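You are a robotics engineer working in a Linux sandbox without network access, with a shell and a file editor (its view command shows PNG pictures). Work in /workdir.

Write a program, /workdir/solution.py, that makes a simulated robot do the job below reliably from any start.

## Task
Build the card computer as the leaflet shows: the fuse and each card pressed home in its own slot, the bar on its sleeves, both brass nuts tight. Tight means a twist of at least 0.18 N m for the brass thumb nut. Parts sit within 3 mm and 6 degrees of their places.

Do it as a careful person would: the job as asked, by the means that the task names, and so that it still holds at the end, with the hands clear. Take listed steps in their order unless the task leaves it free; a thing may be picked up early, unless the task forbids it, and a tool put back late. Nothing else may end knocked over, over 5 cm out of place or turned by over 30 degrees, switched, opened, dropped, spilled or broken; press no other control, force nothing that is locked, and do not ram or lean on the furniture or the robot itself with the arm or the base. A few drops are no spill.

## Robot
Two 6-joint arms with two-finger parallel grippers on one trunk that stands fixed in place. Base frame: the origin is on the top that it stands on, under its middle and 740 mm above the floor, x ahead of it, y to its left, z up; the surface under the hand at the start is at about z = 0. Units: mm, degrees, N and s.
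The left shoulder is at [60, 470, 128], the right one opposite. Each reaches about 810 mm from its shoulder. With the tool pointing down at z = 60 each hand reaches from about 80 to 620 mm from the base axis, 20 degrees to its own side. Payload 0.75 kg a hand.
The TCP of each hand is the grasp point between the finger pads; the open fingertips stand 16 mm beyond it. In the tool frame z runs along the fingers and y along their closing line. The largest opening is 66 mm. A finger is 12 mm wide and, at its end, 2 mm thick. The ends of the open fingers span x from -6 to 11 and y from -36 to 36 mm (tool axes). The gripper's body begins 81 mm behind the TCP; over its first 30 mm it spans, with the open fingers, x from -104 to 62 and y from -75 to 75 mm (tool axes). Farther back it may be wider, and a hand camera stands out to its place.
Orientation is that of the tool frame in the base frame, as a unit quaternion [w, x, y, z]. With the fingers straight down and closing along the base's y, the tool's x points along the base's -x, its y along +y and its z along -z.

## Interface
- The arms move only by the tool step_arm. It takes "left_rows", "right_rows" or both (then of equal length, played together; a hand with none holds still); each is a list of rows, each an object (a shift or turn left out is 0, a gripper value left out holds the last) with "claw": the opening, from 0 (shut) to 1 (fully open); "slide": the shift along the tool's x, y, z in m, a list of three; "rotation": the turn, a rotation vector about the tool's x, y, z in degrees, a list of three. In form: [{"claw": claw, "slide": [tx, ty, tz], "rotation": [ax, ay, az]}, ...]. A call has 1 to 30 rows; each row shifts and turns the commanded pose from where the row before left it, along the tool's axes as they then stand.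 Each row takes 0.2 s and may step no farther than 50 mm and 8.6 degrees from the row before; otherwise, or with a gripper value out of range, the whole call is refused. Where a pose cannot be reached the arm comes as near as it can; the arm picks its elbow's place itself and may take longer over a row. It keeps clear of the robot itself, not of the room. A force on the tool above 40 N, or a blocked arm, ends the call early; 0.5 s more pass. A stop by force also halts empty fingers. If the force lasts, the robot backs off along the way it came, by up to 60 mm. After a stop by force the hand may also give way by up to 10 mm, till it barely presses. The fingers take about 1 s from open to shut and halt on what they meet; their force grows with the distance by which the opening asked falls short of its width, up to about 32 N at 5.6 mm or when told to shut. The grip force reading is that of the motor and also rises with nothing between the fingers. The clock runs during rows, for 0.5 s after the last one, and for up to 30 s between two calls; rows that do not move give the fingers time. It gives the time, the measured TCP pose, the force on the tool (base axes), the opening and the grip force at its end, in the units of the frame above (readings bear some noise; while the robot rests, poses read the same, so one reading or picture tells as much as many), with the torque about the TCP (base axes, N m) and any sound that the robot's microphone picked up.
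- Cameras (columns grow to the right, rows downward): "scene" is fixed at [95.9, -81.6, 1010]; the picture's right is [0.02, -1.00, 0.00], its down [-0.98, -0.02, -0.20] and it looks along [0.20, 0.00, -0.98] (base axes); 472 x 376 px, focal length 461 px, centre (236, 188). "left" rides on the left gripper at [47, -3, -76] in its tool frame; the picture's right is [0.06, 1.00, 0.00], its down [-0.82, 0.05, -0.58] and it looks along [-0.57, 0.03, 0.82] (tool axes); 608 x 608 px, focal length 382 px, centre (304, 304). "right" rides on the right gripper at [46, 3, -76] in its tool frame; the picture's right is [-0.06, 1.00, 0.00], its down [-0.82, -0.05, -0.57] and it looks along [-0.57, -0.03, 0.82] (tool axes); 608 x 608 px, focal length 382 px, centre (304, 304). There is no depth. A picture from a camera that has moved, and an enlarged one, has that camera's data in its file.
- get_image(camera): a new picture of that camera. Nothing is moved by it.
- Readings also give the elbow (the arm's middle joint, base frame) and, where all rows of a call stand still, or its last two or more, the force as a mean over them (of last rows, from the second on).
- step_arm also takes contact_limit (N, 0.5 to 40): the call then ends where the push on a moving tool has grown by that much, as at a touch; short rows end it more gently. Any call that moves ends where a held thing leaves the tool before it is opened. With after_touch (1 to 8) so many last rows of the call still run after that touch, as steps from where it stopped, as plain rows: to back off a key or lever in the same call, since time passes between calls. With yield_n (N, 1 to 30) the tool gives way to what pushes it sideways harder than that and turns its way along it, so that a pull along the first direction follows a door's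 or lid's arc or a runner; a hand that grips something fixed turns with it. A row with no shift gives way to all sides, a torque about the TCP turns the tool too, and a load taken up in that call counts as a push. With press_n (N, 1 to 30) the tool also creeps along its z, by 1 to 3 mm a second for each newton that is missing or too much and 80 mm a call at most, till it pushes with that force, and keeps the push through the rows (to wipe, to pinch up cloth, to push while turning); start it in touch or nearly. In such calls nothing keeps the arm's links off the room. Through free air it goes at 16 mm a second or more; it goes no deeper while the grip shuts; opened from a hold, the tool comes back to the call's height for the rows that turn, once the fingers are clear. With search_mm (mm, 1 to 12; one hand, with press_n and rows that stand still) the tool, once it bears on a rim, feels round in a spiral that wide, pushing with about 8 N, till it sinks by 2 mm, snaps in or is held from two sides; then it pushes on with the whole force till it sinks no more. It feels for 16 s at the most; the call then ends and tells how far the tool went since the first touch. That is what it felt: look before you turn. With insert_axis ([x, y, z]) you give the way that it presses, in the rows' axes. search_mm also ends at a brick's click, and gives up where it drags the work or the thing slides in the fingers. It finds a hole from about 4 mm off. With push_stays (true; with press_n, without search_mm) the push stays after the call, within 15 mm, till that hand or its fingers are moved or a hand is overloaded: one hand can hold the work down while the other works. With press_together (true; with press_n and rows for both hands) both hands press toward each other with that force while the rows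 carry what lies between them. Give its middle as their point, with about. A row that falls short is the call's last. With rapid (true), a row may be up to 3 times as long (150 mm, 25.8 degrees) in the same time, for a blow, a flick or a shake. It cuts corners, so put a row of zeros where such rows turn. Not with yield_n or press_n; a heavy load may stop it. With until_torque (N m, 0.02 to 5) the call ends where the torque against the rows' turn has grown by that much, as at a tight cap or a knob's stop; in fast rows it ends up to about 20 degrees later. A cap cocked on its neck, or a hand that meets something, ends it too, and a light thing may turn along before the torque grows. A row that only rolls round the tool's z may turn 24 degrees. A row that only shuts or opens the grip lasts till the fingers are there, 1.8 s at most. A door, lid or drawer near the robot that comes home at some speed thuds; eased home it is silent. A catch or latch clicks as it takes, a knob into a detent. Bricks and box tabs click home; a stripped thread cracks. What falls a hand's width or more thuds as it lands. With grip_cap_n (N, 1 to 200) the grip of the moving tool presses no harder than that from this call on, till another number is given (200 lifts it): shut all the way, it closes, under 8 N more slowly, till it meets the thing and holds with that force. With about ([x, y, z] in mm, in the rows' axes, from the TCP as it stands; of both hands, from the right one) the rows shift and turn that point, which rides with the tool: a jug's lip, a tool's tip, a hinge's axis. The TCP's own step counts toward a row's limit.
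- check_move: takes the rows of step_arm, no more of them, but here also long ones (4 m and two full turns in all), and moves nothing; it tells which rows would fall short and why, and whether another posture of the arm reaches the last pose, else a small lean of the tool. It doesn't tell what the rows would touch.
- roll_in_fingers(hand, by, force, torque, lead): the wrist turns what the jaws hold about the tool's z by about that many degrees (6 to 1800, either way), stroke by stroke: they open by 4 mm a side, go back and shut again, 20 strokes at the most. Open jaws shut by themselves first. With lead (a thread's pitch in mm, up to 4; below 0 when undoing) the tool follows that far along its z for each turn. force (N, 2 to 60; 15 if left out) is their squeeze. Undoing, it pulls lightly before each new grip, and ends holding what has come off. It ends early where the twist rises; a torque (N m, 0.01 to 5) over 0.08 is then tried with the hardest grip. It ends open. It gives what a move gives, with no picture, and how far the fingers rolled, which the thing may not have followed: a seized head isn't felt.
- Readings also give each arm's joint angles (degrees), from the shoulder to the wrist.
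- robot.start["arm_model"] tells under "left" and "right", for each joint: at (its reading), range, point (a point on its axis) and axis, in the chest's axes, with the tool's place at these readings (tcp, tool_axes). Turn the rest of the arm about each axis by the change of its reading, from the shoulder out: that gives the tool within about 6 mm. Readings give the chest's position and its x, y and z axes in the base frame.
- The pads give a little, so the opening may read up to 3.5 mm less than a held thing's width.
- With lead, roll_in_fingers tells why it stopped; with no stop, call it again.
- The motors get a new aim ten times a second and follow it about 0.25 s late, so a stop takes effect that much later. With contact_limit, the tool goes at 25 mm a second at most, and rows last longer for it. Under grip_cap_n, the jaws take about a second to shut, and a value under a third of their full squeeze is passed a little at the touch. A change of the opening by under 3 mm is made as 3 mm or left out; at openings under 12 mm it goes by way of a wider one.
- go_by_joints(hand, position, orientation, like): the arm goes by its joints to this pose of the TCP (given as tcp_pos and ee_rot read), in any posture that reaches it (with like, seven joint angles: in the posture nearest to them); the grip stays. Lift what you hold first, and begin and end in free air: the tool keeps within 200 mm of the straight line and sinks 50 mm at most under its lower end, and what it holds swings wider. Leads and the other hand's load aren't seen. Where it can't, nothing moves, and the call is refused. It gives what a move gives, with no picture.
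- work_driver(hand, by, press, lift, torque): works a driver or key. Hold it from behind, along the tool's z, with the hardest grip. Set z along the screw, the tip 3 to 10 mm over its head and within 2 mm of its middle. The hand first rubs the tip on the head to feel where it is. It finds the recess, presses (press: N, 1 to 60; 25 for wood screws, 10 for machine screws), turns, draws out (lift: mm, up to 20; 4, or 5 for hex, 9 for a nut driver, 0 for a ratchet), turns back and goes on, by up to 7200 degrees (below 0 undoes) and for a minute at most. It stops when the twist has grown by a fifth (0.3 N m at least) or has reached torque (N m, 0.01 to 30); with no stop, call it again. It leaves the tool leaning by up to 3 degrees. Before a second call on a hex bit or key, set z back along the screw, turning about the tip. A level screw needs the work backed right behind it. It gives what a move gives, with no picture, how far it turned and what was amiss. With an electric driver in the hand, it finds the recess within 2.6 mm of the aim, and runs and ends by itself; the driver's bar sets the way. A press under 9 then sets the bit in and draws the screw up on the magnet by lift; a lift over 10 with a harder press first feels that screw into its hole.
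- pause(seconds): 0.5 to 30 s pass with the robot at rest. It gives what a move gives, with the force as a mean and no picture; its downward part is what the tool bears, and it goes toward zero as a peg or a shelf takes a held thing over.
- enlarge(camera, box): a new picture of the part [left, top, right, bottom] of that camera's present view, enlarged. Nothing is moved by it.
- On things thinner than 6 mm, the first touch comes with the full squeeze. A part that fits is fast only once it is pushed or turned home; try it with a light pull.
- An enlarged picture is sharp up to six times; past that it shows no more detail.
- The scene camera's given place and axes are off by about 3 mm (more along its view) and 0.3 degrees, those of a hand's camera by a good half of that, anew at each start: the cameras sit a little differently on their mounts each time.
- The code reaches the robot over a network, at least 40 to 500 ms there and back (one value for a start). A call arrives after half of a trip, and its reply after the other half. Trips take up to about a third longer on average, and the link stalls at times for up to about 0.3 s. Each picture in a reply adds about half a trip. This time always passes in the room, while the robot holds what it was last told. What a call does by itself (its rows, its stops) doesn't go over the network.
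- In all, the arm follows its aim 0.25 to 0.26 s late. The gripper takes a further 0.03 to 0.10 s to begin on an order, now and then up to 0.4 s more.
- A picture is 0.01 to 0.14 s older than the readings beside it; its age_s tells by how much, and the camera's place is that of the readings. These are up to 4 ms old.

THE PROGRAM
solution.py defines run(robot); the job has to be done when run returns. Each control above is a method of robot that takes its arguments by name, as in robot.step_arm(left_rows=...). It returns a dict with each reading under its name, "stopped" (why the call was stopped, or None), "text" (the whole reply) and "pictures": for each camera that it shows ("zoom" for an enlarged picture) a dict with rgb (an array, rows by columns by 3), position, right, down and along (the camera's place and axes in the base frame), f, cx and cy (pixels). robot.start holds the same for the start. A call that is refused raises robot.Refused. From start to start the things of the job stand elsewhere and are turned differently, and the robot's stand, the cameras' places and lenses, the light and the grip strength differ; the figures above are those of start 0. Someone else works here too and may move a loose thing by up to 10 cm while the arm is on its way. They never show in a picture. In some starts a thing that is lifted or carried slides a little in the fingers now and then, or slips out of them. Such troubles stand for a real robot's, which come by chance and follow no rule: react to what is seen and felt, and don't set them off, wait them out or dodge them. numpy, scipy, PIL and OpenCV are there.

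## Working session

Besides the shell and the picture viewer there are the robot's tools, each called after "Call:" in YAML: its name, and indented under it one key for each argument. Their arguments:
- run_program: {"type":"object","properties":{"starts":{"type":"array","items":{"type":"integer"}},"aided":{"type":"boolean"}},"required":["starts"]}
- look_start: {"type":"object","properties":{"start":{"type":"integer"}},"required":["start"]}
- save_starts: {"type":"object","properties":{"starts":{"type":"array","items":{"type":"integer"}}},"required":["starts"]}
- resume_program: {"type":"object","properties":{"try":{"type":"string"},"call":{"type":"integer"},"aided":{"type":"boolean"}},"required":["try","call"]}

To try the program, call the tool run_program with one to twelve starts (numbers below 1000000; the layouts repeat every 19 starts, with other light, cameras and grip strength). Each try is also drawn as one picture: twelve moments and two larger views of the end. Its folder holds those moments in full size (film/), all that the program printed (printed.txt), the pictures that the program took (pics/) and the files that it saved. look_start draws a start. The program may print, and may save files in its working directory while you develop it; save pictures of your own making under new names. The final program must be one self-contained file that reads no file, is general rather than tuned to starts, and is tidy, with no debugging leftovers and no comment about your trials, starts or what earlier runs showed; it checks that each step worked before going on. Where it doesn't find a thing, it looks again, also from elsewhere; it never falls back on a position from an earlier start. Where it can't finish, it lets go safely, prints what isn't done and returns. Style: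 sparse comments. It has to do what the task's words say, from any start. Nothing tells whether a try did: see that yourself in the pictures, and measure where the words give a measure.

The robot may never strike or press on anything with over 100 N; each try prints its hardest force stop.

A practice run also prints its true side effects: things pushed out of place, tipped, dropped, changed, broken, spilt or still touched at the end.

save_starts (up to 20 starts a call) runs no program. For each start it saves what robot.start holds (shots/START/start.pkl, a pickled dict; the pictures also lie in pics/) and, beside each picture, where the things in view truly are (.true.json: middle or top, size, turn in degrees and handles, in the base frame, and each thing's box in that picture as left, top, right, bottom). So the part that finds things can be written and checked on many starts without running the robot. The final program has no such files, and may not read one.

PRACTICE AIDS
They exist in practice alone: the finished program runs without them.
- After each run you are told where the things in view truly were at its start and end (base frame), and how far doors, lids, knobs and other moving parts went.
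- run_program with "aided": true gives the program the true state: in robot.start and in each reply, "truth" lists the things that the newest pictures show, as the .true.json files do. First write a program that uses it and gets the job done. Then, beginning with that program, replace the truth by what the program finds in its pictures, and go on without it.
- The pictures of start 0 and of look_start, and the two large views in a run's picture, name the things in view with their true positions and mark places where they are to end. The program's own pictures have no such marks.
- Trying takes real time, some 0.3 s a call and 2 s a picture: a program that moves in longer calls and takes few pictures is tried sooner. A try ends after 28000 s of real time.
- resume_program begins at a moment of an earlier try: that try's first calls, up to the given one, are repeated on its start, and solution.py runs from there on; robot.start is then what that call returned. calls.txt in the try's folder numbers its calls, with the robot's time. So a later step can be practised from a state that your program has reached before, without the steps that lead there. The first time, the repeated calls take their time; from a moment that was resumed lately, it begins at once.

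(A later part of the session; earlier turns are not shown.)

```bash
cd /workdir; cat src/a_geom.py src/b_parts.py
```

```text
"""Builds the card computer: cards, fuse, sleeves, bar and nuts, in the leaflet's order.

All poses are 4x4 matrices in the frame of the computer's base plate (mm, degrees): x runs from the
processor slot to the serial slot and z = 0 is the bench. The hand cameras are located by fitting
edge models to their pictures, and the same fits keep correcting the arms' readings.
"""
import collections
import contextlib
import functools
import itertools

import cv2
import numpy as np
from numpy.linalg import inv, norm
from scipy.linalg import block_diag
from scipy.spatial import ConvexHull
from scipy.spatial.transform import Rotation

UP = np.array([0.0, 0.0, 1.0])


class Trouble(Exception):
    pass


# ---------------------------------------------------------------- poses

def frame(x=0.0, y=0.0, z=0.0, rx=0.0, ry=0.0, rz=0.0):
    T = np.eye(4)
    T[:3, :3] = cv2.Rodrigues(np.radians([rx, ry, rz]))[0]
    T[:3, 3] = x, y, z
    return T


def with_axes(point, axes):
    T = frame(*point)
    T[:3, :3] = Rotation.from_matrix(np.transpose(axes)).as_matrix()
    return T


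def turn_of(R):
    return Rotation.from_matrix(R[:3, :3]).as_rotvec(degrees=True)


def gap(A, B):
    """Shift and turn that take pose A to pose B."""
    return np.r_[B[:3, 3] - A[:3, 3], turn_of(B[:3, :3] @ A[:3, :3].T)]


def moved(T, change):
    out = frame(0, 0, 0, *np.r_[change, 0, 0, 0][3:6]) @ T
    out[:3, 3] = T[:3, 3] + change[:3]
    return out


def raised(T, dz):
    return moved(T, [0, 0, dz])


def line(start, end, step, turn=6.0):
    change = gap(start, end)
    count = int(max(1, np.ceil(norm(change[:3]) / step), np.ceil(norm(change[3:]) / turn)))
    return [moved(start, change * (i + 1) / count) for i in range(count)]


def apply(T, points):
    return np.asarray(points, float) @ T[:3, :3].T + T[:3, 3]


def near(A, B, points, within):
    """Whether the poses agree at the points, within so much sideways, in height and in angle."""
    miss = apply(B, points) - apply(A, points)
    return all(np.less([norm(miss[:, :2], axis=1).max(), abs(miss[:, 2]).max(), norm(gap(A, B)[3:])], within))


def heading(T):
    return np.degrees(np.arctan2(T[1, 0], T[0, 0]))


def lean(T):
    return np.degrees(np.arccos(np.clip(T[2, 2], -1, 1)))


def unit(v):
    return v / (norm(v, axis=-1, keepdims=True) + 1e-12)


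def angle_about(axis, a, b):
    return np.degrees(np.arctan2(np.linalg.det([axis, a, b]), a @ b - (a @ axis) * (b @ axis)))


def hand_pose(point, yaw, tilt=0.0):
    """Fingers down, camera facing yaw; a tilt swings the fingers forward about their closing line."""
    return frame(*point, rz=yaw) @ frame(ry=180) @ frame(ry=-tilt)


# ---------------------------------------------------------------- solid models

class Piece:
    """A convex solid of one colour. Edges of a plain piece are not looked for."""

    def __init__(self, points, colour, plain=False):
        self.points = np.array(points, float)
        self.colour = colour
        hull = ConvexHull(self.points)
        faces = hull.equations
        self.triangles = self.points[hull.simplices]
        self.planes = np.unique(faces.round(4) + 0.0, axis=0)
        self.edges = []
        for i, around in enumerate([] if plain else hull.neighbors):
            for k, j in enumerate(around):
                if j > i and faces[i, :3] @ faces[j, :3] < 0.9999:
                    ends = self.points[np.delete(hull.simplices[i], k)]
                    self.edges.append(np.vstack([ends, faces[i, :3], faces[j, :3]]))

    def surface(self, spacing):
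        points = []
        for corners in self.triangles:
            n = int(norm(corners - np.roll(corners, 1, 0), axis=1).max() / spacing * 1.3) + 1
            points.append(np.array([(i, j, n - i - j) for i in range(n + 1) for j in range(n + 1 - i)]) / n @ corners)
        points = np.vstack([self.points] + points)
        return np.vstack([self.points, points[np.unique((points / spacing).round(), axis=0, return_index=True)[1]]])

    def speckle(self, count):
        """Points strewn evenly over the surface, and the normals there."""
        a, b, c = self.triangles.transpose(1, 0, 2)
        normals, random = np.cross(b - a, c - a), np.random.default_rng(0)
        normals *= np.sign(((a - self.points.mean(0)) * normals).sum(1))[:, None]
        share = np.cumsum(norm(normals, axis=1))
        chosen = np.searchsorted(share, (np.arange(count) + 0.5) / count * share[-1])
        return (random.dirichlet([1, 1, 1], count)[:, None] @ self.triangles[chosen])[:, 0], unit(normals[chosen])


def box(xs, ys, zs, colour, plain=False):
    return Piece(list(itertools.product(xs, ys, zs)), colour, plain)


def bevelled(xs, ys, zs, bevel, colour):
    corners = box(xs, ys, zs, colour, True).points
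    inward = bevel * np.sign(corners.mean(0) - corners)
    return Piece(np.vstack([corners + inward * (1 - axis) for axis in np.eye(3)]), colour)


def cylinder(x, y, radius, zs, colour, plain=False, sides=24):
    a = np.linspace(0, 2 * np.pi, sides, endpoint=False)
    r = radius * 2 / (1 + np.cos(np.pi / sides))
    return Piece([(x + r * np.cos(t), y + r * np.sin(t), z) for t in a for z in zs], colour, plain)


class Shape:
    def __init__(self, pieces):
        self.pieces = pieces
        self.points = np.vstack([p.points for p in pieces])
        self.planes = np.vstack([p.planes for p in pieces]).astype(np.float32)
        counts = [len(p.planes) for p in pieces]
        self.first = np.cumsum([0] + counts[:-1])
        self.owner = np.repeat(np.arange(len(pieces)), counts)
        self.colours = np.array([p.colour for p in pieces], float)
        self.edges = np.array([e for p in pieces for e in p.edges]).reshape(-1, 4, 3)

    def cast(self, pose, origin, rays):
        """Distance to the solid along each ray, and the shaded colour there."""
        back = inv(pose)
        slope = (rays @ back[:3, :3].T).astype(np.float32) @ self.planes[:, :3].T
        slope[np.abs(slope) < 1e-7] = 1e-7
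        t = -(self.planes @ np.r_[apply(back, origin), 1]).astype(np.float32) / slope
        entering = np.where(slope < 0, t, -np.inf)
        enter = np.maximum.reduceat(entering, self.first, axis=1)
        leave = np.minimum.reduceat(np.where(slope > 0, t, np.inf), self.first, axis=1)
        enter[(enter > leave) | (enter < 0)] = np.inf
        piece = enter.argmin(1)
        face = np.where(self.owner == piece[:, None], entering, -np.inf).argmax(1)
        shade = 0.62 + 0.38 * (self.planes[face, :3] @ pose[2, :3])
        return enter.min(1), self.colours[piece] * shade[:, None]


# ---------------------------------------------------------------- the parts

BENCH, STEEL, GREEN, DARK, CREAM = (101, 120, 135), (180, 182, 184), (35, 100, 60), (42, 41, 41), (205, 203, 190)
BRASS, FUSE_GREEN = (205, 155, 35), (40, 150, 50)
BACKDROPS = np.array([BENCH, (100, 55, 68), (235, 232, 222)])
CARD_COLOURS = {"processor": (190, 50, 50), "memory": (45, 85, 160), "program": (180, 140, 30),
                "video": (205, 203, 190), "sound": (100, 60, 155), "serial": (220, 115, 40)}
SLOT_X = {name: 32.0 * (i - 2.5) for i, name in enumerate(CARD_COLOURS)}
ROD_X, ROD_TOP, BOARD_TOP, GUIDE_TOP = 112.0, 109.5, 9.5, 52.0
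SOCKET = np.array([-112.05, -42.1, 26.2])
TWIST = 0.32        # N m as read: the 0.18 asked for, the wrist's friction and a margin

# Hue, saturation and value ranges, after white balance on the bench.
TINTS = {"bench": ((188, 222), (0.13, 0.42), (45, 200)), "pink": ((325, 372), (0.18, 0.62), (45, 256)),
         "processor": ((350, 372), (0.55, 1), (70, 256)), "memory": ((208, 232), (0.46, 1), (60, 256)),
         "program": ((34, 62), (0.42, 1), (70, 256)), "video": ((0, 360), (0, 0.2), (135, 256)),
         "sound": ((252, 292), (0.3, 1), (55, 256)), "serial": ((13, 32), (0.52, 1), (80, 256)),
         "brass": ((30, 70), (0.16, 1), (70, 256)), "fuse": ((100, 140), (0.35, 1), (85, 256)),
         "steel": ((0, 360), (0, 0.15), (85, 256)), "black": ((0, 360), (0, 1), (0, 48)), "green": ((115, 172), (0.25, 1), (20, 190))}


def board_pieces():
    pieces = [box((-131.6, 131.6), (-71.6, 71.6), (0, 3), STEEL), box((-126, 126), (-60.1, 60.1), (7.9, BOARD_TOP), GREEN),
              box(SOCKET[0] + np.array([-5.9, 5.9]), SOCKET[1] + np.array([-16.8, 16.8]), (BOARD_TOP, SOCKET[2]), DARK)]
    for name, x in SLOT_X.items():
        pieces += [box((x - 4.85, x + 4.85), (-31.5, 42.2), (BOARD_TOP, 20.6), DARK),
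                   box((x - 13.3, x - 4.85), (-23.8, 33.9), (BOARD_TOP, 20), CARD_COLOURS[name])]
    slots = list(SLOT_X.values())
    for s in (-1, 1):
        pieces.append(box((-92, 92), (51.5 * s, 55.1 * s), (BOARD_TOP, GUIDE_TOP), CREAM))
        pieces += [box((x - 1.1, x + 1.1), (46.7 * s, 51.5 * s), (BOARD_TOP, GUIDE_TOP - 5), (70, 70, 65), True) for x in slots]
        for a, b in zip([-93.1] + slots, slots + [93.1]):
            top = [(a + (3.1 if a > -90 else 1.1), GUIDE_TOP), (b - (3.1 if b < 90 else 1.1), GUIDE_TOP)]
            outline = top + [(x, z) for x in (a + 1.1, b - 1.1) for z in (BOARD_TOP, GUIDE_TOP - 4)]
            pieces.append(Piece([(x, y * s, z) for x, z in outline for y in (46.5, 51.5)], CREAM))
        pieces.append(cylinder(ROD_X * s, 0, 3, (BOARD_TOP, ROD_TOP), (130, 135, 130), True, 8))
    return pieces


def both_fingers(points, width):
    return [np.array(points) * [1, s, 1] + [0, s * width / 2, 0] for s in (-1, 1)]


def finger_outline(width):
    """The fingers as their own camera sees them, with only their three sharp outlines as edges."""
    corners = [(-1.6, 0, 15.75), (7.55, 0, 15.75), (-21.75, 5.6, -40), (7.55, 4.65, 15.75), (15.05, 19.1, -20),
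               (15.05, 3.6, -20), (-21.75, 27, -40), (-1.6, 4.65, 15.75)]
    fingers = both_fingers(corners, width)
    shape = Shape([Piece(p, DARK, True) for p in fingers])
    shape.edges = np.array([[p[a], p[b], (0.6, 0, -0.8), (-0.6, 0, 0.8)] for p in fingers for a, b in ((0, 1), (0, 2), (3, 4))])
    return shape


def finger_blind(width):
    """A generous hull of both fingers."""
    blade = [(x, y, 17) for x in (-2.5, 9) for y in (-0.8, 5)] + [(17, 3, -20), (17, 22, -20), (-30, 6, -60), (-30, 36, -60)]
    knuckle = [(x, y, z) for x, z in ((17, -20), (25, -28), (29, -42), (20, -66), (-30, -66)) for y in (5, 40)]
    return Shape([Piece(p, DARK, True) for part in (blade, knuckle) for p in both_fingers(part, width)])


def hand_pieces(width):
    """Hulls of the fingers, their rail, the two cameras and the wrist."""
    blade = [(x, y, 15.75) for x in (-1.6, 7.6) for y in (0, 2.5)] + [(x, y, -20) for x in (-15, 16) for y in (3, 17)]
    knuckle = [(x, y, z) for xs, ys, z in (((-15, 16), (3, 17), -20), ((-28, 31), (4, 27), -48), ((-29, 30), (4, 28), -81))
               for x in xs for y in ys]
    rail = [(x * i, y * j, z) for x, y in ((22, 76), (35, 42)) for i in (-1, 1) for j in (-1, 1) for z in (-81, -108)]
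    return ([Piece(p, DARK, True) for part in (blade, knuckle) for p in both_fingers(part, width)]
            + [Piece(rail, DARK, True), box((20, 63), (-11, 11), (-101, -78), DARK, True),
               box((-119, -35), (-24, 24), (-145, -93), DARK, True), box((-42, 42), (-42, 42), (-240, -108), DARK, True)])


class Grip:
    """A way to hold a part: the point between the fingertips, the hand's direction, and the width there."""

    def __init__(self, point, yaw, tilt, width=0.0, room=0.0, cost=0.0, pad=(3, 0, 11), axes=np.eye(4)):
        self.pose = axes @ hand_pose(point, yaw, tilt) @ inv(frame(*pad))
        self.width, self.opening, self.cost = width, width + room, cost


def upright_grips(height, yaws, tilts, width, room):
    """Grips from above. The camera sees best when the fingers are swung back a little."""
    return [Grip((0, 0, height), yaw, tilt, width, room, abs(tilt + 10) / 25 + max(tilt, 0) / 12) for yaw in yaws for tilt in tilts]


def flat_grips(points, yaws, tilts, width, room, cost=0.0):
    """Grips on a part that lies on either face. A point is x, y and the fingertips' depth below the part's middle."""
    return [Grip((x, y, 6.6 * np.cos(np.radians(abs(tilt) - 45)) - depth), yaw, tilt, width, room, cost + abs(tilt) / 60,
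                 axes=frame(rz=face) @ frame(ry=90)) for face in (0, 180) for x, y, depth in points for yaw in yaws for tilt in tilts]


def pushes(point, yaws):
    """Ways to press on a point with the shut fingers."""
    return [Grip(point, yaw, tilt, cost=abs(tilt) / 8, pad=(3 + 4.6 * np.sign(tilt), 0, 15.75)) for yaw in yaws for tilt in range(-40, 41, 5)]


class Part:
    """Something to be fitted. Its frame is at its foot, and its first pieces are those that its tints show.

    Over its place, entry is the height at which it first meets it, guided the one from which it only needs a push,
    and catch the one from which it may be let go.
    """

    twins = [frame()]           # turns that leave it the same
    flips = [frame()]           # and those that do so end for end
    lookalikes = []             # turns that are easily mistaken for it
    mixups = []                 # more of these, once it has fallen
    spread = [6, 6, 1.2, 0.3, 1, 6]
    play = [0.3, 0.3, 4, 0.2, 0.2, 0.1]     # how its pose may vary, once it is in its place
    tips = [(0, 0, 0)]          # what has to meet its place
    pull = 15.0                 # lift that frees it from its holder
    feel, firm = 8.0, 8.0       # the push with which it seeks its place, and the one once it is well in
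    sway = 0.0                  # how much it matters that the other camera sees it swing in the fingers
    least = 0.7                 # share of its edges that a picture has to show
    span = 170.0
    awkward = np.inf            # cost of a grip from which it pays to set the part down elsewhere first
    home = 2.2                  # height over its place that counts as there
    spares = []                 # ways in which it may be set down on the bare bench
    tumbles = []                # lists of further ways, which lead to those
    rough_grips = []            # good enough only to take it there
    hinges = []                 # sides on which it may be stood, to fall over when let go
    presses, moves = [], 0
    loose = False               # whether it may lie anyhow

    def __init__(self, name, tints, pieces, goal):
        self.name, self.tints, self.shape, self.goal = name, tints, Shape(pieces), goal
        self.extent = 0.15 + np.ptp(pieces[0].points, axis=0) / 150
        self.centre, self.tip = pieces[0].points.mean(0), np.mean(self.tips, axis=0)
        self.focus = (self.centre + self.tip) / 2
        self.surface = np.vstack([piece.surface(6) for piece in pieces])
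        self.pose = self.held = self.plan = None
        self.done, self.failed, self.last = False, [], np.zeros(3)

    def place(self):
        return apply(self.pose, self.centre)

    def height(self):
        return self.pose[2, 3] - self.goal[2, 3]

    def righted(self):
        """The pose in which the fingers are to take it."""
        return self.pose

    def levelled(self, pose):
        """The same pose; if the part is round and lies over, it is spun so that its y axis is level."""
        if len(self.twins) < 3 or abs(pose[2, 2]) > 0.98:
            return pose
        return pose @ frame(rz=np.degrees(np.arctan2(pose[2, 1], pose[2, 0])))

    def leanings(self, pose):
        """Poses on an edge, from which it would fall into this one."""
        poses = []
        for side in self.hinges:
            across = frame(rz=heading(pose @ frame(rz=90)) + side)
            pivot = across @ frame(apply(inv(across) @ pose, self.shape.points)[:, 0].max())
            poses.append(pivot @ frame(ry=72) @ inv(pivot) @ pose)
        return [raised(T, -apply(T, self.shape.points)[:, 2].min()) for T in poses]

    def entered(self):
        """Whether it is in line with its place and partly or wholly in."""
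        return any(near(self.pose, self.goal @ twin, self.tips, (3.5, self.entry, 12)) for twin in self.twins)

    def in_hand(self):
        return self.held is not None and self.plan.arm.width() > self.plan.grip.width - 5


class Card(Part):
    entry, guided, catch, pull, feel, firm, least, span = 30.5, 15.5, 9.0, 45.0, 10.0, 22.0, 0.5, 240.0
    tips, play = [(0, -50, 8), (0, 50, 8)], [0.7, 1, 4, 1.5, 1, 0.5]
    restings = [frame(z=6, rz=a) @ frame(ry=-2) for a in range(-90, 90, 10)]
    spares, mixups = [frame(z=1, rz=a) @ frame(ry=85) for a in range(0, 360, 30)], [frame(rz=180)]
    tumbles, hinges = [[pose @ frame(ry=-170) for pose in spares]], range(0, 360, 90)
    grips = upright_grips(66, (-90, 90), range(-40, 46, 5), 12, 11) + flat_grips([(-69, 0, 5.5)], (0, 180), range(-60, 61, 5), 50, 15, 12.0)
    rough_grips = [Grip((0, y, z), 90 * s, s * (inward + tilt), width, 14, 6 + abs(tilt) / 30)
                   for y, z, inward, width in ((-16, 67, 55, 12), (16, 67, -55, 12), (-40, 51, 55, 2), (40, 51, -55, 2),
                                               (-40, 19, 125, 2), (40, 19, -125, 2), (0, 12, 180, 2))
                   for tilt in range(-45, 46, 15) for s in (-1, 1)]
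    presses = pushes((0, 3, 76), (-90, 90))

    def __init__(self, name):
        pieces = [bevelled((-6, 6), (-25, 25), (58, 76), 1.3, CARD_COLOURS[name]), box((-0.8, 0.8), (-50, 50), (8, 61.8), GREEN),
                  box((-0.8, 0.8), (-25, 34), (0, 8), (150, 115, 40))]
        super().__init__(f"{name} card", [name, "green", "program"], pieces, frame(SLOT_X[name], 0, 13.8))

    def righted(self):
        """Upright: held at the lean with which it rests in a groove, it could jam there and lift the holder."""
        return frame(*apply(self.pose, 15 * UP), rz=heading(self.pose)) @ frame(z=-15) if lean(self.pose) < 6 else self.pose


class Fuse(Part):
    entry, guided, catch, feel, firm, awkward = 12.2, 9.5, 9.5, 10.0, 22.0, 10.0
    tips, play = [(0, -8.5, -12), (0, 8.5, -12)], [0.7, 0.7, 4, 1.5, 1.5, 0.7]
    twins = [frame(), frame(rz=180)]
    spares = restings = [frame(z=4.4, rz=a) @ frame(ry=90) for a in range(0, 360, 15)]
    spread, lookalikes = [1.8, 5, 5, 9, 9, 9], [frame(z=20.8, rx=180)]
    grips = (flat_grips([(-11, 0, 3.2)], (0, 180), range(-55, 56, 5), 29, 12)
             + flat_grips([(-4.3, y, 3.2) for y in (-8.5, 8.5)], (-90, 90), range(-30, 41, 10), 33, 12, 1.0))
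    rough_grips = (flat_grips([(x, 0, 3.2) for x in (-6, -16)], (0, 180), range(-30, 31, 10), 29, 12, 2.0)
                   + flat_grips([(x, 0, 3.2) for x in (-6, -16)], (-15, 15, 165, 195), range(-30, 31, 10), 30, 11, 5.0))
    presses = pushes((0, 0, 20.8), range(0, 360, 90))

    def __init__(self):
        pieces = [box((-4.1, 4.1), (-14.5, 14.5), (0, 20.8), FUSE_GREEN)]
        pieces += [box((-0.4, 0.4), (4.5 * s, 12.4 * s), (-12.1, 0), STEEL) for s in (-1, 1)]
        super().__init__("fuse", ["fuse"], pieces, frame(*SOCKET))

    def righted(self):
        """Level, if it lies nearly so."""
        normal = self.pose[:3, 0] * np.sign(self.pose[2, 0])
        if normal[2] < 0.97:
            return self.pose
        about = frame(*self.place())
        return raised(about @ frame(0, 0, 0, *np.degrees(np.cross(normal, UP))) @ inv(about) @ self.pose, max(4.4 - about[2, 3], 0))


class Sleeve(Part):
    entry, guided, catch, pull, feel, firm, sway, awkward, home = 100.0, 85.0, 45.0, 32.0, 6.0, 14.0, 4.0, 26.0, 4.0
    twins, flips = [frame(rz=a) for a in range(0, 360, 15)], [frame(), frame(z=81, rx=180)]
    restings, spares, tumbles = [frame(z=6)], [frame()], [[frame(z=6.85, rz=a) @ frame(ry=90) for a in range(0, 360, 30)]]
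    spread = [6, 6, 1.2, 0.5, 0.5, 0.01]
    grips = upright_grips(66, range(0, 360, 15), range(-50, 61, 10), 14, 18)
    rough_grips = flat_grips([(x, 0, 6.3) for x in (-15, -40, -66)], (0, 180), range(-30, 31, 15), 14, 14, 6.0)

    def __init__(self, x):
        pieces = [cylinder(0, 0, 6.85, (0, 81), (25, 25, 25)), cylinder(0, 0, 6.8, (80.9, 81.03), (80, 80, 80), True),
                  cylinder(0, 0, 3.65, (-0.06, 81.06), (10, 10, 10), sides=10)]
        super().__init__("sleeve", ["black"], pieces, frame(x, 0, BOARD_TOP))


class Bar(Part):
    entry, guided, catch, feel, span, home = 19.0, 1.8, 1.8, 6.0, 220.0, 2.6
    tips, play = [(-ROD_X, 0, 0), (ROD_X, 0, 0)], [0.3, 0.3, 4, 0.2, 1.5, 0.1]
    twins, flips = [frame(), frame(rz=180)], [frame(), frame(z=8, rx=180)]
    restings = [frame(z=14, rz=a) for a in range(-90, 90, 2)]
    spread = [12, 6, 1.5, 0.5, 0.3, 4]
    grips = upright_grips(4.5, (0, 180), range(-20, 31, 10), 20, 16)

    def __init__(self):
        pieces = [box((-124, 124), (-10, 10), (0, 8), STEEL)] + [cylinder(x, 0, 3.3, (-0.02, 8.02), DARK, sides=10) for x in (-ROD_X, ROD_X)]
        super().__init__("bar", ["steel"], pieces, frame(0, 0, BOARD_TOP + 81))

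    def height(self):
        """That of its higher end, as one may hang on its rod."""
        return apply(self.pose, self.tips)[:, 2].max() - self.goal[2, 3]


class Nut(Part):
    entry, guided, catch, feel, firm, awkward = 11.0, 7.5, 7.5, 5.0, 6.0, 16.0
    twins = [frame(rz=a) for a in range(0, 360, 15)]
    restings = spares = [frame()]
    mixups = [frame(z=13, rx=180), frame(z=18, rx=180)]
    tumbles = [[frame(z=11.9, rz=a) @ frame(ry=90) for a in range(0, 360, 30)], mixups[:1]]
    spread = [6, 6, 1.2, 0.5, 0.5, 0.01]
    grips = [Grip((0, 0, 9), yaw, 0, 24.6, 16, pad=(0, 0, 10)) for yaw in range(0, 360, 15)]
    rough_grips = [Grip((0, 0, 9 if tilt <= 90 else 7), yaw, tilt, 24.6, 16, abs((tilt + 90) % 180 - 90) / 25)
                   for yaw in range(0, 360, 15) for tilt in (-45, -37, -20, 20, 52, 90, 142, 160, 180, 205, 232)]

    def __init__(self, x):
        pieces = [cylinder(0, 0, 11.9, (5, 13), BRASS), cylinder(0, 0, 6.5, (0, 5), BRASS, sides=16),
                  cylinder(0, 0, 3.1, (-0.03, 13.03), DARK, sides=10)]
        super().__init__("nut", ["brass"], pieces, frame(x, 0, BOARD_TOP + 89))
```

Call:
run_program:
  starts: [112,113,114,115,116,117,118,119,120,121,122,123]

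```text
start 112: the program ran to its end; ended at 1704 s after 983 calls; force stops 0; side effects: none; picture: runs/055_start112/film.png
truly, at the start (base frame, mm): holding bar middle [336.0, -207.0, 18.0], turned -90.0 degrees; spacer sleeve middle [442.0, 118.0, 46.0], turned 84.0 degrees; spacer sleeve middle [437.0, 72.0, 46.0], turned 84.0 degrees; processor card middle [273.0, 115.0, 44.0], turned -60.0 degrees; memory card middle [190.0, 68.0, 44.0], turned -60.0 degrees; program card middle [329.0, 147.0, 44.0], turned -60.0 degrees; video card middle [217.0, 84.0, 44.0], turned -60.0 degrees; sound card middle [301.0, 131.0, 44.0], turned -60.0 degrees; serial card middle [245.0, 99.0, 44.0], turned -60.0 degrees; green blade fuse middle [185.0, -80.0, 4.0], turned 179.0 degrees; brass thumb nut middle [111.0, -241.0, 7.0], turned 135.0 degrees; brass thumb nut middle [162.0, -186.0, 7.0], turned -122.0 degrees; black thumb nut middle [335.0, 255.0, 79.0], turned -90.0 degrees; pink card holder middle [260.0, 108.0, 18.0], turned -60.0 degrees; pink bar rest middle [336.0, -207.0, 7.0], turned -90.0 degrees; pink peg holder middle [437.0, 68.0, 13.0], turned -96.0 degrees
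truly, at the end (base frame, mm): holding bar middle [340.0, -97.0, 94.0], turned -90.0 degrees; spacer sleeve middle [228.0, -97.0, 50.0], turned 7.0 degrees; spacer sleeve middle [452.0, -97.0, 50.0], turned 23.0 degrees; processor card middle [260.0, -97.0, 52.0], turned -90.0 degrees; memory card middle [292.0, -98.0, 52.0], turned -90.0 degrees; program card middle [324.0, -97.0, 52.0], turned -90.0 degrees; video card middle [356.0, -98.0, 52.0], turned -90.0 degrees; sound card middle [388.0, -98.0, 52.0], turned -90.0 degrees; serial card middle [420.0, -98.0, 52.0], turned -90.0 degrees; green blade fuse middle [228.0, -140.0, 31.0], turned 90.0 degrees; brass thumb nut middle [228.0, -98.0, 105.0], turned 99.0 degrees; brass thumb nut middle [452.0, -98.0, 105.0], turned 94.0 degrees; black thumb nut middle [335.0, 371.0, 79.0], turned -90.0 degrees; burnt regulator module middle [290.0, 462.0, 29.0], turned -90.0 degrees; power supply cover middle [335.0, 313.0, 53.0], turned -90.0 degrees; black thumb nut middle [335.0, 255.0, 79.0], turned -90.0 degrees
The computer is built.

start 113: the program ran to its end; ended at 2040 s after 1006 calls; force stops 0; side effects: none; picture: runs/055_start113/film.png
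truly, at the start (base frame, mm): holding bar middle [271.0, -279.0, 18.0], turned -98.0 degrees; spacer sleeve middle [331.0, 140.0, 46.0], turned 91.0 degrees; spacer sleeve middle [332.0, 94.0, 46.0], turned 91.0 degrees; processor card middle [190.0, 30.0, 44.0], turned -96.0 degrees; memory card middle [95.0, 40.0, 44.0], turned -96.0 degrees; program card middle [254.0, 24.0, 44.0], turned -96.0 degrees; video card middle [127.0, 37.0, 44.0], turned -96.0 degrees; sound card middle [222.0, 27.0, 44.0], turned -96.0 degrees; serial card middle [158.0, 33.0, 44.0], turned -96.0 degrees; green blade fuse middle [385.0, 176.0, 4.0], turned 99.0 degrees; brass thumb nut middle [82.0, -187.0, 7.0], turned -161.0 degrees; brass thumb nut middle [101.0, -77.0, 7.0], turned 34.0 degrees; black thumb nut middle [285.0, 205.0, 79.0], turned -90.0 degrees; pink bar rest middle [271.0, -279.0, 7.0], turned -98.0 degrees; pink peg holder middle [332.0, 90.0, 13.0], turned -89.0 degrees; pink card holder middle [175.0, 32.0, 18.0], turned -96.0 degrees
truly, at the end (base frame, mm): holding bar middle [289.0, -147.0, 94.0], turned -90.0 degrees; spacer sleeve middle [178.0, -147.0, 50.0], turned 76.0 degrees; spacer sleeve middle [402.0, -147.0, 50.0], turned 70.0 degrees; processor card middle [210.0, -147.0, 52.0], turned -90.0 degrees; memory card middle [242.0, -147.0, 52.0], turned -90.0 degrees; program card middle [274.0, -147.0, 52.0], turned -90.0 degrees; video card middle [306.0, -147.0, 52.0], turned -90.0 degrees; sound card middle [338.0, -147.0, 52.0], turned -90.0 degrees; serial card middle [370.0, -147.0, 52.0], turned -90.0 degrees; green blade fuse middle [178.0, -189.0, 30.0], turned 90.0 degrees; brass thumb nut middle [402.0, -148.0, 105.0], turned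 136.0 degrees; brass thumb nut middle [178.0, -148.0, 105.0], turned 73.0 degrees; black thumb nut middle [285.0, 321.0, 79.0], turned -90.0 degrees; burnt regulator module middle [240.0, 412.0, 29.0], turned -90.0 degrees; pink module holder middle [235.0, 415.0, 11.0], turned -90.0 degrees; power supply cover middle [285.0, 263.0, 53.0], turned -90.0 degrees
The computer is built.

start 114: the program ran to its end; ended at 1734 s after 1007 calls; force stops 0; side effects: none; picture: runs/055_start114/film.png
truly, at the start (base frame, mm): holding bar middle [342.0, -220.0, 18.0], turned -92.0 degrees; spacer sleeve middle [456.0, 163.0, 46.0], turned 95.0 degrees; spacer sleeve middle [459.0, 117.0, 46.0], turned 95.0 degrees; processor card middle [327.0, 99.0, 44.0], turned -80.0 degrees; memory card middle [232.0, 83.0, 44.0], turned -80.0 degrees; program card middle [390.0, 110.0, 44.0], turned -80.0 degrees; video card middle [264.0, 88.0, 44.0], turned -80.0 degrees; sound card middle [359.0, 105.0, 44.0], turned -80.0 degrees; serial card middle [296.0, 94.0, 44.0], turned -80.0 degrees; green blade fuse middle [402.0, -17.0, 5.0], turned 1.0 degrees; brass thumb nut middle [102.0, -83.0, 7.0], turned -34.0 degrees; brass thumb nut middle [203.0, -318.0, 7.0], turned 169.0 degrees; black thumb nut middle [335.0, 255.0, 79.0], turned -90.0 degrees; pink card holder middle [312.0, 97.0, 18.0], turned -80.0 degrees; pink bar rest middle [342.0, -220.0, 7.0], turned -92.0 degrees; pink peg holder middle [460.0, 113.0, 13.0], turned -85.0 degrees
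truly, at the end (base frame, mm): holding bar middle [341.0, -98.0, 94.0], turned -90.0 degrees; spacer sleeve middle [228.0, -98.0, 50.0], turned -33.0 degrees; spacer sleeve middle [453.0, -97.0, 50.0], turned 172.0 degrees; processor card middle [260.0, -97.0, 52.0], turned -90.0 degrees; memory card middle [292.0, -98.0, 52.0], turned -90.0 degrees; program card middle [324.0, -97.0, 52.0], turned -90.0 degrees; video card middle [356.0, -97.0, 52.0], turned -90.0 degrees; sound card middle [388.0, -97.0, 52.0], turned -90.0 degrees; serial card middle [420.0, -97.0, 52.0], turned -90.0 degrees; green blade fuse middle [228.0, -140.0, 30.0], turned 90.0 degrees; brass thumb nut middle [452.0, -97.0, 105.0], turned -97.0 degrees; brass thumb nut middle [228.0, -97.0, 105.0], turned 155.0 degrees; black thumb nut middle [335.0, 255.0, 79.0], turned -90.0 degrees; power supply cover middle [335.0, 313.0, 53.0], turned -90.0 degrees; joystick cover middle [263.0, -702.0, 24.0], turned -93.0 degrees; pink bar rest middle [342.0, -220.0, 7.0], turned -92.0 degrees
The computer is built.

start 115: the program ran to its end; ended at 1756 s after 1018 calls; force stops 0; side effects: none; picture: runs/055_start115/film.png
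truly, at the start (base frame, mm): holding bar middle [282.0, -267.0, 18.0], turned -89.0 degrees; spacer sleeve middle [382.0, 119.0, 46.0], turned 74.0 degrees; spacer sleeve middle [369.0, 74.0, 46.0], turned 74.0 degrees; processor card middle [231.0, 17.0, 44.0], turned -92.0 degrees; memory card middle [135.0, 20.0, 44.0], turned -92.0 degrees; program card middle [295.0, 14.0, 44.0], turned -92.0 degrees; video card middle [167.0, 19.0, 44.0], turned -92.0 degrees; sound card middle [263.0, 15.0, 44.0], turned -92.0 degrees; serial card middle [199.0, 18.0, 44.0], turned -92.0 degrees; green blade fuse middle [444.0, -149.0, 4.0], turned -174.0 degrees; brass thumb nut middle [420.0, -356.0, 7.0], turned 129.0 degrees; brass thumb nut middle [236.0, -366.0, 7.0], turned 38.0 degrees; black thumb nut middle [285.0, 205.0, 79.0], turned -90.0 degrees; pink card holder middle [216.0, 17.0, 18.0], turned -92.0 degrees; pink peg holder middle [368.0, 70.0, 13.0], turned -106.0 degrees; power supply cover middle [285.0, 263.0, 53.0], turned -90.0 degrees
truly, at the end (base frame, mm): holding bar middle [290.0, -147.0, 94.0], turned -90.0 degrees; spacer sleeve middle [178.0, -148.0, 50.0], turned 57.0 degrees; spacer sleeve middle [402.0, -147.0, 50.0], turned 139.0 degrees; processor card middle [210.0, -148.0, 52.0], turned -90.0 degrees; memory card middle [242.0, -147.0, 52.0], turned -90.0 degrees; program card middle [274.0, -148.0, 52.0], turned -90.0 degrees; video card middle [306.0, -148.0, 52.0], turned -90.0 degrees; sound card middle [338.0, -147.0, 52.0], turned -90.0 degrees; serial card middle [370.0, -147.0, 52.0], turned -90.0 degrees; green blade fuse middle [178.0, -189.0, 30.0], turned 90.0 degrees; brass thumb nut middle [178.0, -148.0, 105.0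], turned -122.0 degrees; brass thumb nut middle [402.0, -147.0, 105.0], turned -45.0 degrees; black thumb nut middle [285.0, 321.0, 79.0], turned -90.0 degrees; burnt regulator module middle [240.0, 412.0, 29.0], turned -90.0 degrees; pink module holder middle [235.0, 415.0, 11.0], turned -90.0 degrees; power supply cover middle [285.0, 263.0, 53.0], turned -90.0 degrees
Trouble: the nut is not where it was.
The computer is built.

start 116: the program ran to its end; ended at 1607 s after 980 calls; force stops 0; side effects: none; picture: runs/055_start116/film.png
truly, at the start (base frame, mm): holding bar middle [287.0, -262.0, 18.0], turned -98.0 degrees; spacer sleeve middle [436.0, 133.0, 46.0], turned 79.0 degrees; spacer sleeve middle [427.0, 88.0, 46.0], turned 79.0 degrees; processor card middle [289.0, 91.0, 44.0], turned -102.0 degrees; memory card middle [195.0, 110.0, 44.0], turned -102.0 degrees; program card middle [352.0, 78.0, 44.0], turned -102.0 degrees; video card middle [226.0, 103.0, 44.0], turned -102.0 degrees; sound card middle [320.0, 84.0, 44.0], turned -102.0 degrees; serial card middle [258.0, 97.0, 44.0], turned -102.0 degrees; green blade fuse middle [218.0, -183.0, 4.0], turned 0.0 degrees; brass thumb nut middle [134.0, -161.0, 7.0], turned 100.0 degrees; brass thumb nut middle [161.0, -51.0, 7.0], turned -51.0 degrees; pink card holder middle [274.0, 94.0, 18.0], turned -102.0 degrees; black thumb nut middle [335.0, 255.0, 79.0], turned -90.0 degrees; pink bar rest middle [287.0, -262.0, 7.0], turned -98.0 degrees; pink peg holder middle [426.0, 84.0, 13.0], turned -101.0 degrees
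truly, at the end (base frame, mm): holding bar middle [340.0, -97.0, 94.0], turned -90.0 degrees; spacer sleeve middle [228.0, -98.0, 50.0], turned -34.0 degrees; spacer sleeve middle [453.0, -97.0, 50.0], turned 155.0 degrees; processor card middle [260.0, -97.0, 52.0], turned -90.0 degrees; memory card middle [292.0, -97.0, 52.0], turned -90.0 degrees; program card middle [324.0, -97.0, 52.0], turned -90.0 degrees; video card middle [356.0, -97.0, 52.0], turned -90.0 degrees; sound card middle [388.0, -97.0, 52.0], turned -90.0 degrees; serial card middle [420.0, -98.0, 52.0], turned -90.0 degrees; green blade fuse middle [228.0, -140.0, 31.0], turned 90.0 degrees; brass thumb nut middle [452.0, -97.0, 105.0], turned 26.0 degrees; brass thumb nut middle [228.0, -97.0, 105.0], turned -124.0 degrees; black thumb nut middle [335.0, 371.0, 79.0], turned -90.0 degrees; burnt regulator module middle [290.0, 463.0, 29.0], turned -90.0 degrees; power supply cover middle [335.0, 313.0, 53.0], turned -90.0 degrees; black thumb nut middle [335.0, 255.0, 79.0], turned -90.0 degrees
The computer is built.

start 117: the program ran to its end; ended at 2328 s after 1148 calls; force stops 0; side effects: none; picture: runs/055_start117/film.png
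truly, at the start (base frame, mm): holding bar middle [265.0, -229.0, 18.0], turned -101.0 degrees; spacer sleeve middle [440.0, 161.0, 46.0], turned 107.0 degrees; spacer sleeve middle [454.0, 117.0, 46.0], turned 107.0 degrees; processor card middle [315.0, 86.0, 44.0], turned -94.0 degrees; memory card middle [219.0, 93.0, 44.0], turned -94.0 degrees; program card middle [379.0, 81.0, 44.0], turned -94.0 degrees; video card middle [251.0, 91.0, 44.0], turned -94.0 degrees; sound card middle [347.0, 83.0, 44.0], turned -94.0 degrees; serial card middle [283.0, 88.0, 44.0], turned -94.0 degrees; green blade fuse middle [470.0, 225.0, 4.0], turned 41.0 degrees; brass thumb nut middle [427.0, -344.0, 7.0], turned -11.0 degrees; brass thumb nut middle [362.0, -336.0, 7.0], turned 25.0 degrees; black thumb nut middle [335.0, 255.0, 79.0], turned -90.0 degrees; pink card holder middle [300.0, 87.0, 18.0], turned -94.0 degrees; pink bar rest middle [265.0, -229.0, 7.0], turned -101.0 degrees; power supply cover middle [335.0, 313.0, 53.0], turned -90.0 degrees
truly, at the end (base frame, mm): holding bar middle [339.0, -98.0, 94.0], turned -90.0 degrees; spacer sleeve middle [228.0, -97.0, 50.0], turned 4.0 degrees; spacer sleeve middle [452.0, -98.0, 50.0], turned -168.0 degrees; processor card middle [260.0, -97.0, 52.0], turned -90.0 degrees; memory card middle [292.0, -97.0, 52.0], turned -90.0 degrees; program card middle [324.0, -98.0, 52.0], turned -90.0 degrees; video card middle [356.0, -98.0, 52.0], turned -90.0 degrees; sound card middle [388.0, -98.0, 52.0], turned -90.0 degrees; serial card middle [420.0, -98.0, 52.0], turned -90.0 degrees; green blade fuse middle [228.0, -140.0, 30.0], turned 90.0 degrees; brass thumb nut middle [452.0, -98.0, 105.0], turned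 -7.0 degrees; brass thumb nut middle [228.0, -98.0, 105.0], turned 13.0 degrees; black thumb nut middle [335.0, 371.0, 79.0], turned -90.0 degrees; burnt regulator module middle [290.0, 462.0, 29.0], turned -90.0 degrees; power supply cover middle [335.0, 313.0, 53.0], turned -90.0 degrees; black thumb nut middle [335.0, 255.0, 79.0], turned -90.0 degrees
The computer is built.

start 118: the program ran to its end; ended at 2139 s after 1072 calls; force stops 0; side effects: none; picture: runs/055_start118/film.png
truly, at the start (base frame, mm): holding bar middle [291.0, -296.0, 18.0], turned -93.0 degrees; spacer sleeve middle [399.0, 64.0, 46.0], turned 92.0 degrees; spacer sleeve middle [401.0, 18.0, 46.0], turned 92.0 degrees; processor card middle [286.0, 27.0, 44.0], turned -90.0 degrees; memory card middle [190.0, 26.0, 44.0], turned -90.0 degrees; program card middle [350.0, 27.0, 44.0], turned -90.0 degrees; video card middle [222.0, 26.0, 44.0], turned -90.0 degrees; sound card middle [318.0, 27.0, 44.0], turned -90.0 degrees; serial card middle [254.0, 27.0, 44.0], turned -90.0 degrees; green blade fuse middle [96.0, -46.0, 4.0], turned 127.0 degrees; brass thumb nut middle [82.0, -187.0, 7.0], turned -146.0 degrees; brass thumb nut middle [141.0, -370.0, 7.0], turned 73.0 degrees; pink card holder middle [271.0, 27.0, 18.0], turned -90.0 degrees; black thumb nut middle [285.0, 205.0, 79.0], turned -90.0 degrees; pink peg holder middle [401.0, 14.0, 13.0], turned -88.0 degrees; pink bar rest middle [291.0, -296.0, 7.0], turned -93.0 degrees
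truly, at the end (base frame, mm): holding bar middle [290.0, -148.0, 94.0], turned -90.0 degrees; spacer sleeve middle [178.0, -147.0, 50.0], turned 93.0 degrees; spacer sleeve middle [402.0, -147.0, 50.0], turned 23.0 degrees; processor card middle [210.0, -148.0, 52.0], turned -90.0 degrees; memory card middle [242.0, -147.0, 52.0], turned -90.0 degrees; program card middle [274.0, -148.0, 52.0], turned -90.0 degrees; video card middle [306.0, -147.0, 52.0], turned -90.0 degrees; sound card middle [338.0, -148.0, 52.0], turned -90.0 degrees; serial card middle [370.0, -147.0, 52.0], turned -90.0 degrees; green blade fuse middle [178.0, -190.0, 31.0], turned 90.0 degrees; brass thumb nut middle [402.0, -147.0, 105.0], turned 158.0 degrees; brass thumb nut middle [178.0, -147.0, 105.0], turned 10.0 degrees; black thumb nut middle [285.0, 321.0, 79.0], turned -90.0 degrees; burnt regulator module middle [240.0, 413.0, 29.0], turned -90.0 degrees; pink module holder middle [235.0, 416.0, 11.0], turned -90.0 degrees; power supply cover middle [285.0, 263.0, 53.0], turned -90.0 degrees
The computer is built.

start 119: the program ran to its end; ended at 2313 s after 1429 calls; force stops 0; side effects: none; picture: runs/055_start119/film.png
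truly, at the start (base frame, mm): holding bar middle [188.0, -288.0, 18.0], turned -97.0 degrees; spacer sleeve middle [346.0, 113.0, 46.0], turned 89.0 degrees; spacer sleeve middle [345.0, 67.0, 46.0], turned 89.0 degrees; processor card middle [212.0, 14.0, 44.0], turned -88.0 degrees; memory card middle [116.0, 10.0, 44.0], turned -88.0 degrees; program card middle [276.0, 16.0, 44.0], turned -88.0 degrees; video card middle [148.0, 12.0, 44.0], turned -88.0 degrees; sound card middle [244.0, 15.0, 44.0], turned -88.0 degrees; serial card middle [180.0, 13.0, 44.0], turned -88.0 degrees; green blade fuse middle [195.0, 113.0, 4.0], turned 162.0 degrees; brass thumb nut middle [15.0, -331.0, 7.0], turned -169.0 degrees; black thumb nut middle [235.0, 205.0, 79.0], turned -90.0 degrees; pink peg holder middle [345.0, 63.0, 13.0], turned -91.0 degrees; pink card holder middle [197.0, 13.0, 18.0], turned -88.0 degrees; computer leaflet middle [521.0, -206.0, 133.0], turned -100.0 degrees; pink bar rest middle [188.0, -288.0, 7.0], turned -97.0 degrees
truly, at the end (base frame, mm): holding bar middle [240.0, -147.0, 94.0], turned -90.0 degrees; spacer sleeve middle [128.0, -147.0, 50.0], turned 27.0 degrees; spacer sleeve middle [352.0, -147.0, 50.0], turned 42.0 degrees; processor card middle [160.0, -148.0, 52.0], turned -90.0 degrees; memory card middle [192.0, -147.0, 52.0], turned -90.0 degrees; program card middle [224.0, -147.0, 52.0], turned -90.0 degrees; video card middle [256.0, -147.0, 52.0], turned -90.0 degrees; sound card middle [288.0, -147.0, 52.0], turned -90.0 degrees; serial card middle [320.0, -147.0, 52.0], turned -90.0 degrees; green blade fuse middle [128.0, -189.0, 31.0], turned 90.0 degrees; brass thumb nut middle [352.0, -147.0, 105.0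], turned 81.0 degrees; brass thumb nut middle [128.0, -147.0, 105.0], turned 116.0 degrees; power supply cover middle [235.0, 263.0, 53.0], turned -90.0 degrees; black thumb nut middle [235.0, 205.0, 79.0], turned -90.0 degrees; power supply chassis middle [235.0, 263.0, 42.0], turned -90.0 degrees; pink bar rest middle [188.0, -288.0, 7.0], turned -97.0 degrees
Trouble: the spot for the nut is not free.
Trouble: the spot for the nut is not free.
Trouble: the nut is not where it was.
The computer is built.

start 120: the program ran to its end; ended at 1775 s after 1005 calls; force stops 0; side effects: none; picture: runs/055_start120/film.png
truly, at the start (base frame, mm): holding bar middle [348.0, -238.0, 18.0], turned -82.0 degrees; spacer sleeve middle [427.0, 133.0, 46.0], turned 108.0 degrees; spacer sleeve middle [441.0, 89.0, 46.0], turned 108.0 degrees; processor card middle [274.0, 55.0, 44.0], turned -88.0 degrees; memory card middle [178.0, 52.0, 44.0], turned -88.0 degrees; program card middle [338.0, 57.0, 44.0], turned -88.0 degrees; video card middle [210.0, 53.0, 44.0], turned -88.0 degrees; sound card middle [306.0, 56.0, 44.0], turned -88.0 degrees; serial card middle [242.0, 54.0, 44.0], turned -88.0 degrees; green blade fuse middle [108.0, 91.0, 4.0], turned 2.0 degrees; brass thumb nut middle [140.0, -131.0, 7.0], turned -163.0 degrees; brass thumb nut middle [224.0, -307.0, 7.0], turned 0.0 degrees; black thumb nut middle [335.0, 255.0, 79.0], turned -90.0 degrees; pink card holder middle [259.0, 54.0, 18.0], turned -88.0 degrees; pink bar rest middle [348.0, -238.0, 7.0], turned -82.0 degrees; pink peg holder middle [443.0, 86.0, 13.0], turned -72.0 degrees
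truly, at the end (base frame, mm): holding bar middle [340.0, -98.0, 94.0], turned -90.0 degrees; spacer sleeve middle [228.0, -98.0, 50.0], turned 5.0 degrees; spacer sleeve middle [453.0, -97.0, 50.0], turned 151.0 degrees; processor card middle [260.0, -98.0, 52.0], turned -90.0 degrees; memory card middle [292.0, -97.0, 52.0], turned -90.0 degrees; program card middle [324.0, -98.0, 52.0], turned -90.0 degrees; video card middle [356.0, -97.0, 52.0], turned -90.0 degrees; sound card middle [388.0, -97.0, 52.0], turned -90.0 degrees; serial card middle [420.0, -97.0, 52.0], turned -90.0 degrees; green blade fuse middle [228.0, -140.0, 30.0], turned 90.0 degrees; brass thumb nut middle [452.0, -97.0, 105.0], turned 157.0 degrees; brass thumb nut middle [228.0, -97.0, 105.0], turned -10.0 degrees; black thumb nut middle [335.0, 371.0, 79.0], turned -90.0 degrees; burnt regulator module middle [290.0, 463.0, 29.0], turned -90.0 degrees; power supply cover middle [335.0, 313.0, 53.0], turned -90.0 degrees; black thumb nut middle [335.0, 255.0, 79.0], turned -90.0 degrees
The computer is built.

start 121: the program ran to its end; ended at 1966 s after 1131 calls; force stops 0; side effects: none; picture: runs/055_start121/film.png
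truly, at the start (base frame, mm): holding bar middle [352.0, -353.0, 18.0], turned -97.0 degrees; spacer sleeve middle [376.0, 31.0, 46.0], turned 112.0 degrees; spacer sleeve middle [393.0, -12.0, 46.0], turned 112.0 degrees; processor card middle [231.0, -32.0, 44.0], turned -86.0 degrees; memory card middle [135.0, -39.0, 44.0], turned -86.0 degrees; program card middle [294.0, -28.0, 44.0], turned -86.0 degrees; video card middle [167.0, -37.0, 44.0], turned -86.0 degrees; sound card middle [263.0, -30.0, 44.0], turned -86.0 degrees; serial card middle [199.0, -34.0, 44.0], turned -86.0 degrees; green blade fuse middle [542.0, -28.0, 4.0], turned -160.0 degrees; brass thumb nut middle [128.0, -186.0, 7.0], turned 82.0 degrees; brass thumb nut middle [133.0, -352.0, 7.0], turned 138.0 degrees; black thumb nut middle [335.0, 271.0, 79.0], turned -90.0 degrees; red scrap tray middle [405.0, 383.0, 14.0], turned -90.0 degrees; pink bar rest middle [352.0, -353.0, 7.0], turned -97.0 degrees; power supply cover middle [335.0, 213.0, 53.0], turned -90.0 degrees
truly, at the end (base frame, mm): holding bar middle [340.0, -197.0, 94.0], turned -90.0 degrees; spacer sleeve middle [228.0, -197.0, 50.0], turned 128.0 degrees; spacer sleeve middle [452.0, -197.0, 50.0], turned 84.0 degrees; processor card middle [260.0, -198.0, 52.0], turned -90.0 degrees; memory card middle [292.0, -197.0, 52.0], turned -90.0 degrees; program card middle [324.0, -197.0, 52.0], turned -90.0 degrees; video card middle [356.0, -197.0, 52.0], turned -90.0 degrees; sound card middle [388.0, -197.0, 52.0], turned -90.0 degrees; serial card middle [420.0, -198.0, 52.0], turned -90.0 degrees; green blade fuse middle [228.0, -240.0, 30.0], turned 90.0 degrees; brass thumb nut middle [228.0, -197.0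, 105.0], turned 67.0 degrees; brass thumb nut middle [452.0, -197.0, 105.0], turned 132.0 degrees; black thumb nut middle [335.0, 271.0, 79.0], turned -90.0 degrees; pink bar rest middle [352.0, -353.0, 7.0], turned -97.0 degrees; power supply cover middle [335.0, 213.0, 53.0], turned -90.0 degrees; black thumb nut middle [335.0, 155.0, 79.0], turned -90.0 degrees
The computer is built.

start 122: the program ran to its end; ended at 1902 s after 992 calls; force stops 0; side effects: none; picture: runs/055_start122/film.png
truly, at the start (base frame, mm): holding bar middle [263.0, -217.0, 18.0], turned -91.0 degrees; spacer sleeve middle [464.0, 154.0, 46.0], turned 96.0 degrees; spacer sleeve middle [470.0, 109.0, 46.0], turned 96.0 degrees; processor card middle [336.0, 74.0, 44.0], turned -86.0 degrees; memory card middle [240.0, 68.0, 44.0], turned -86.0 degrees; program card middle [400.0, 78.0, 44.0], turned -86.0 degrees; video card middle [272.0, 70.0, 44.0], turned -86.0 degrees; sound card middle [368.0, 76.0, 44.0], turned -86.0 degrees; serial card middle [304.0, 72.0, 44.0], turned -86.0 degrees; green blade fuse middle [110.0, -21.0, 4.0], turned 118.0 degrees; brass thumb nut middle [167.0, -321.0, 7.0], turned -83.0 degrees; brass thumb nut middle [367.0, -296.0, 7.0], turned -103.0 degrees; black thumb nut middle [335.0, 255.0, 79.0], turned -90.0 degrees; pink card holder middle [321.0, 73.0, 18.0], turned -86.0 degrees; pink bar rest middle [263.0, -217.0, 7.0], turned -91.0 degrees; pink peg holder middle [470.0, 105.0, 13.0], turned -84.0 degrees
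truly, at the end (base frame, mm): holding bar middle [341.0, -97.0, 94.0], turned -90.0 degrees; spacer sleeve middle [228.0, -97.0, 50.0], turned 9.0 degrees; spacer sleeve middle [452.0, -97.0, 50.0], turned 173.0 degrees; processor card middle [260.0, -97.0, 52.0], turned -90.0 degrees; memory card middle [292.0, -98.0, 52.0], turned -90.0 degrees; program card middle [324.0, -97.0, 52.0], turned -90.0 degrees; video card middle [356.0, -97.0, 52.0], turned -90.0 degrees; sound card middle [388.0, -97.0, 52.0], turned -90.0 degrees; serial card middle [420.0, -98.0, 52.0], turned -90.0 degrees; green blade fuse middle [228.0, -140.0, 30.0], turned 90.0 degrees; brass thumb nut middle [452.0, -97.0, 105.0], turned -140.0 degrees; brass thumb nut middle [228.0, -97.0, 105.0], turned -96.0 degrees; black thumb nut middle [335.0, 371.0, 79.0], turned -90.0 degrees; burnt regulator module middle [290.0, 463.0, 29.0], turned -90.0 degrees; power supply cover middle [335.0, 313.0, 53.0], turned -90.0 degrees; black thumb nut middle [335.0, 255.0, 79.0], turned -90.0 degrees
The computer is built.

start 123: the program ran to its end; ended at 1634 s after 993 calls; force stops 0; side effects: none; picture: runs/055_start123/film.png
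truly, at the start (base frame, mm): holding bar middle [325.0, -229.0, 18.0], turned -88.0 degrees; spacer sleeve middle [422.0, 175.0, 46.0], turned 92.0 degrees; spacer sleeve middle [423.0, 129.0, 46.0], turned 92.0 degrees; processor card middle [232.0, 50.0, 44.0], turned -89.0 degrees; memory card middle [136.0, 48.0, 44.0], turned -89.0 degrees; program card middle [296.0, 51.0, 44.0], turned -89.0 degrees; video card middle [168.0, 49.0, 44.0], turned -89.0 degrees; sound card middle [264.0, 51.0, 44.0], turned -89.0 degrees; serial card middle [200.0, 49.0, 44.0], turned -89.0 degrees; green blade fuse middle [395.0, -188.0, 5.0], turned 111.0 degrees; brass thumb nut middle [278.0, -319.0, 7.0], turned 110.0 degrees; brass thumb nut middle [80.0, -206.0, 7.0], turned 149.0 degrees; black thumb nut middle [335.0, 255.0, 79.0], turned -90.0 degrees; pink peg holder middle [423.0, 125.0, 13.0], turned -88.0 degrees; pink card holder middle [217.0, 50.0, 18.0], turned -89.0 degrees; pink bar rest middle [325.0, -229.0, 7.0], turned -88.0 degrees
truly, at the end (base frame, mm): holding bar middle [340.0, -97.0, 94.0], turned -90.0 degrees; spacer sleeve middle [228.0, -98.0, 50.0], turned -18.0 degrees; spacer sleeve middle [452.0, -97.0, 50.0], turned 134.0 degrees; processor card middle [260.0, -97.0, 52.0], turned -90.0 degrees; memory card middle [292.0, -98.0, 52.0], turned -90.0 degrees; program card middle [324.0, -98.0, 52.0], turned -90.0 degrees; video card middle [356.0, -97.0, 52.0], turned -90.0 degrees; sound card middle [388.0, -98.0, 52.0], turned -90.0 degrees; serial card middle [420.0, -97.0, 52.0], turned -90.0 degrees; green blade fuse middle [228.0, -140.0, 31.0], turned 90.0 degrees; brass thumb nut middle [228.0, -97.0, 105.0], turned 118.0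 degrees; brass thumb nut middle [452.0, -97.0, 105.0], turned -70.0 degrees; black thumb nut middle [335.0, 371.0, 79.0], turned -90.0 degrees; power supply cover middle [335.0, 313.0, 53.0], turned -90.0 degrees; red scrap tray middle [405.0, 483.0, 14.0], turned -90.0 degrees; pink bar rest middle [325.0, -229.0, 7.0], turned -88.0 degrees
The computer is built.
```

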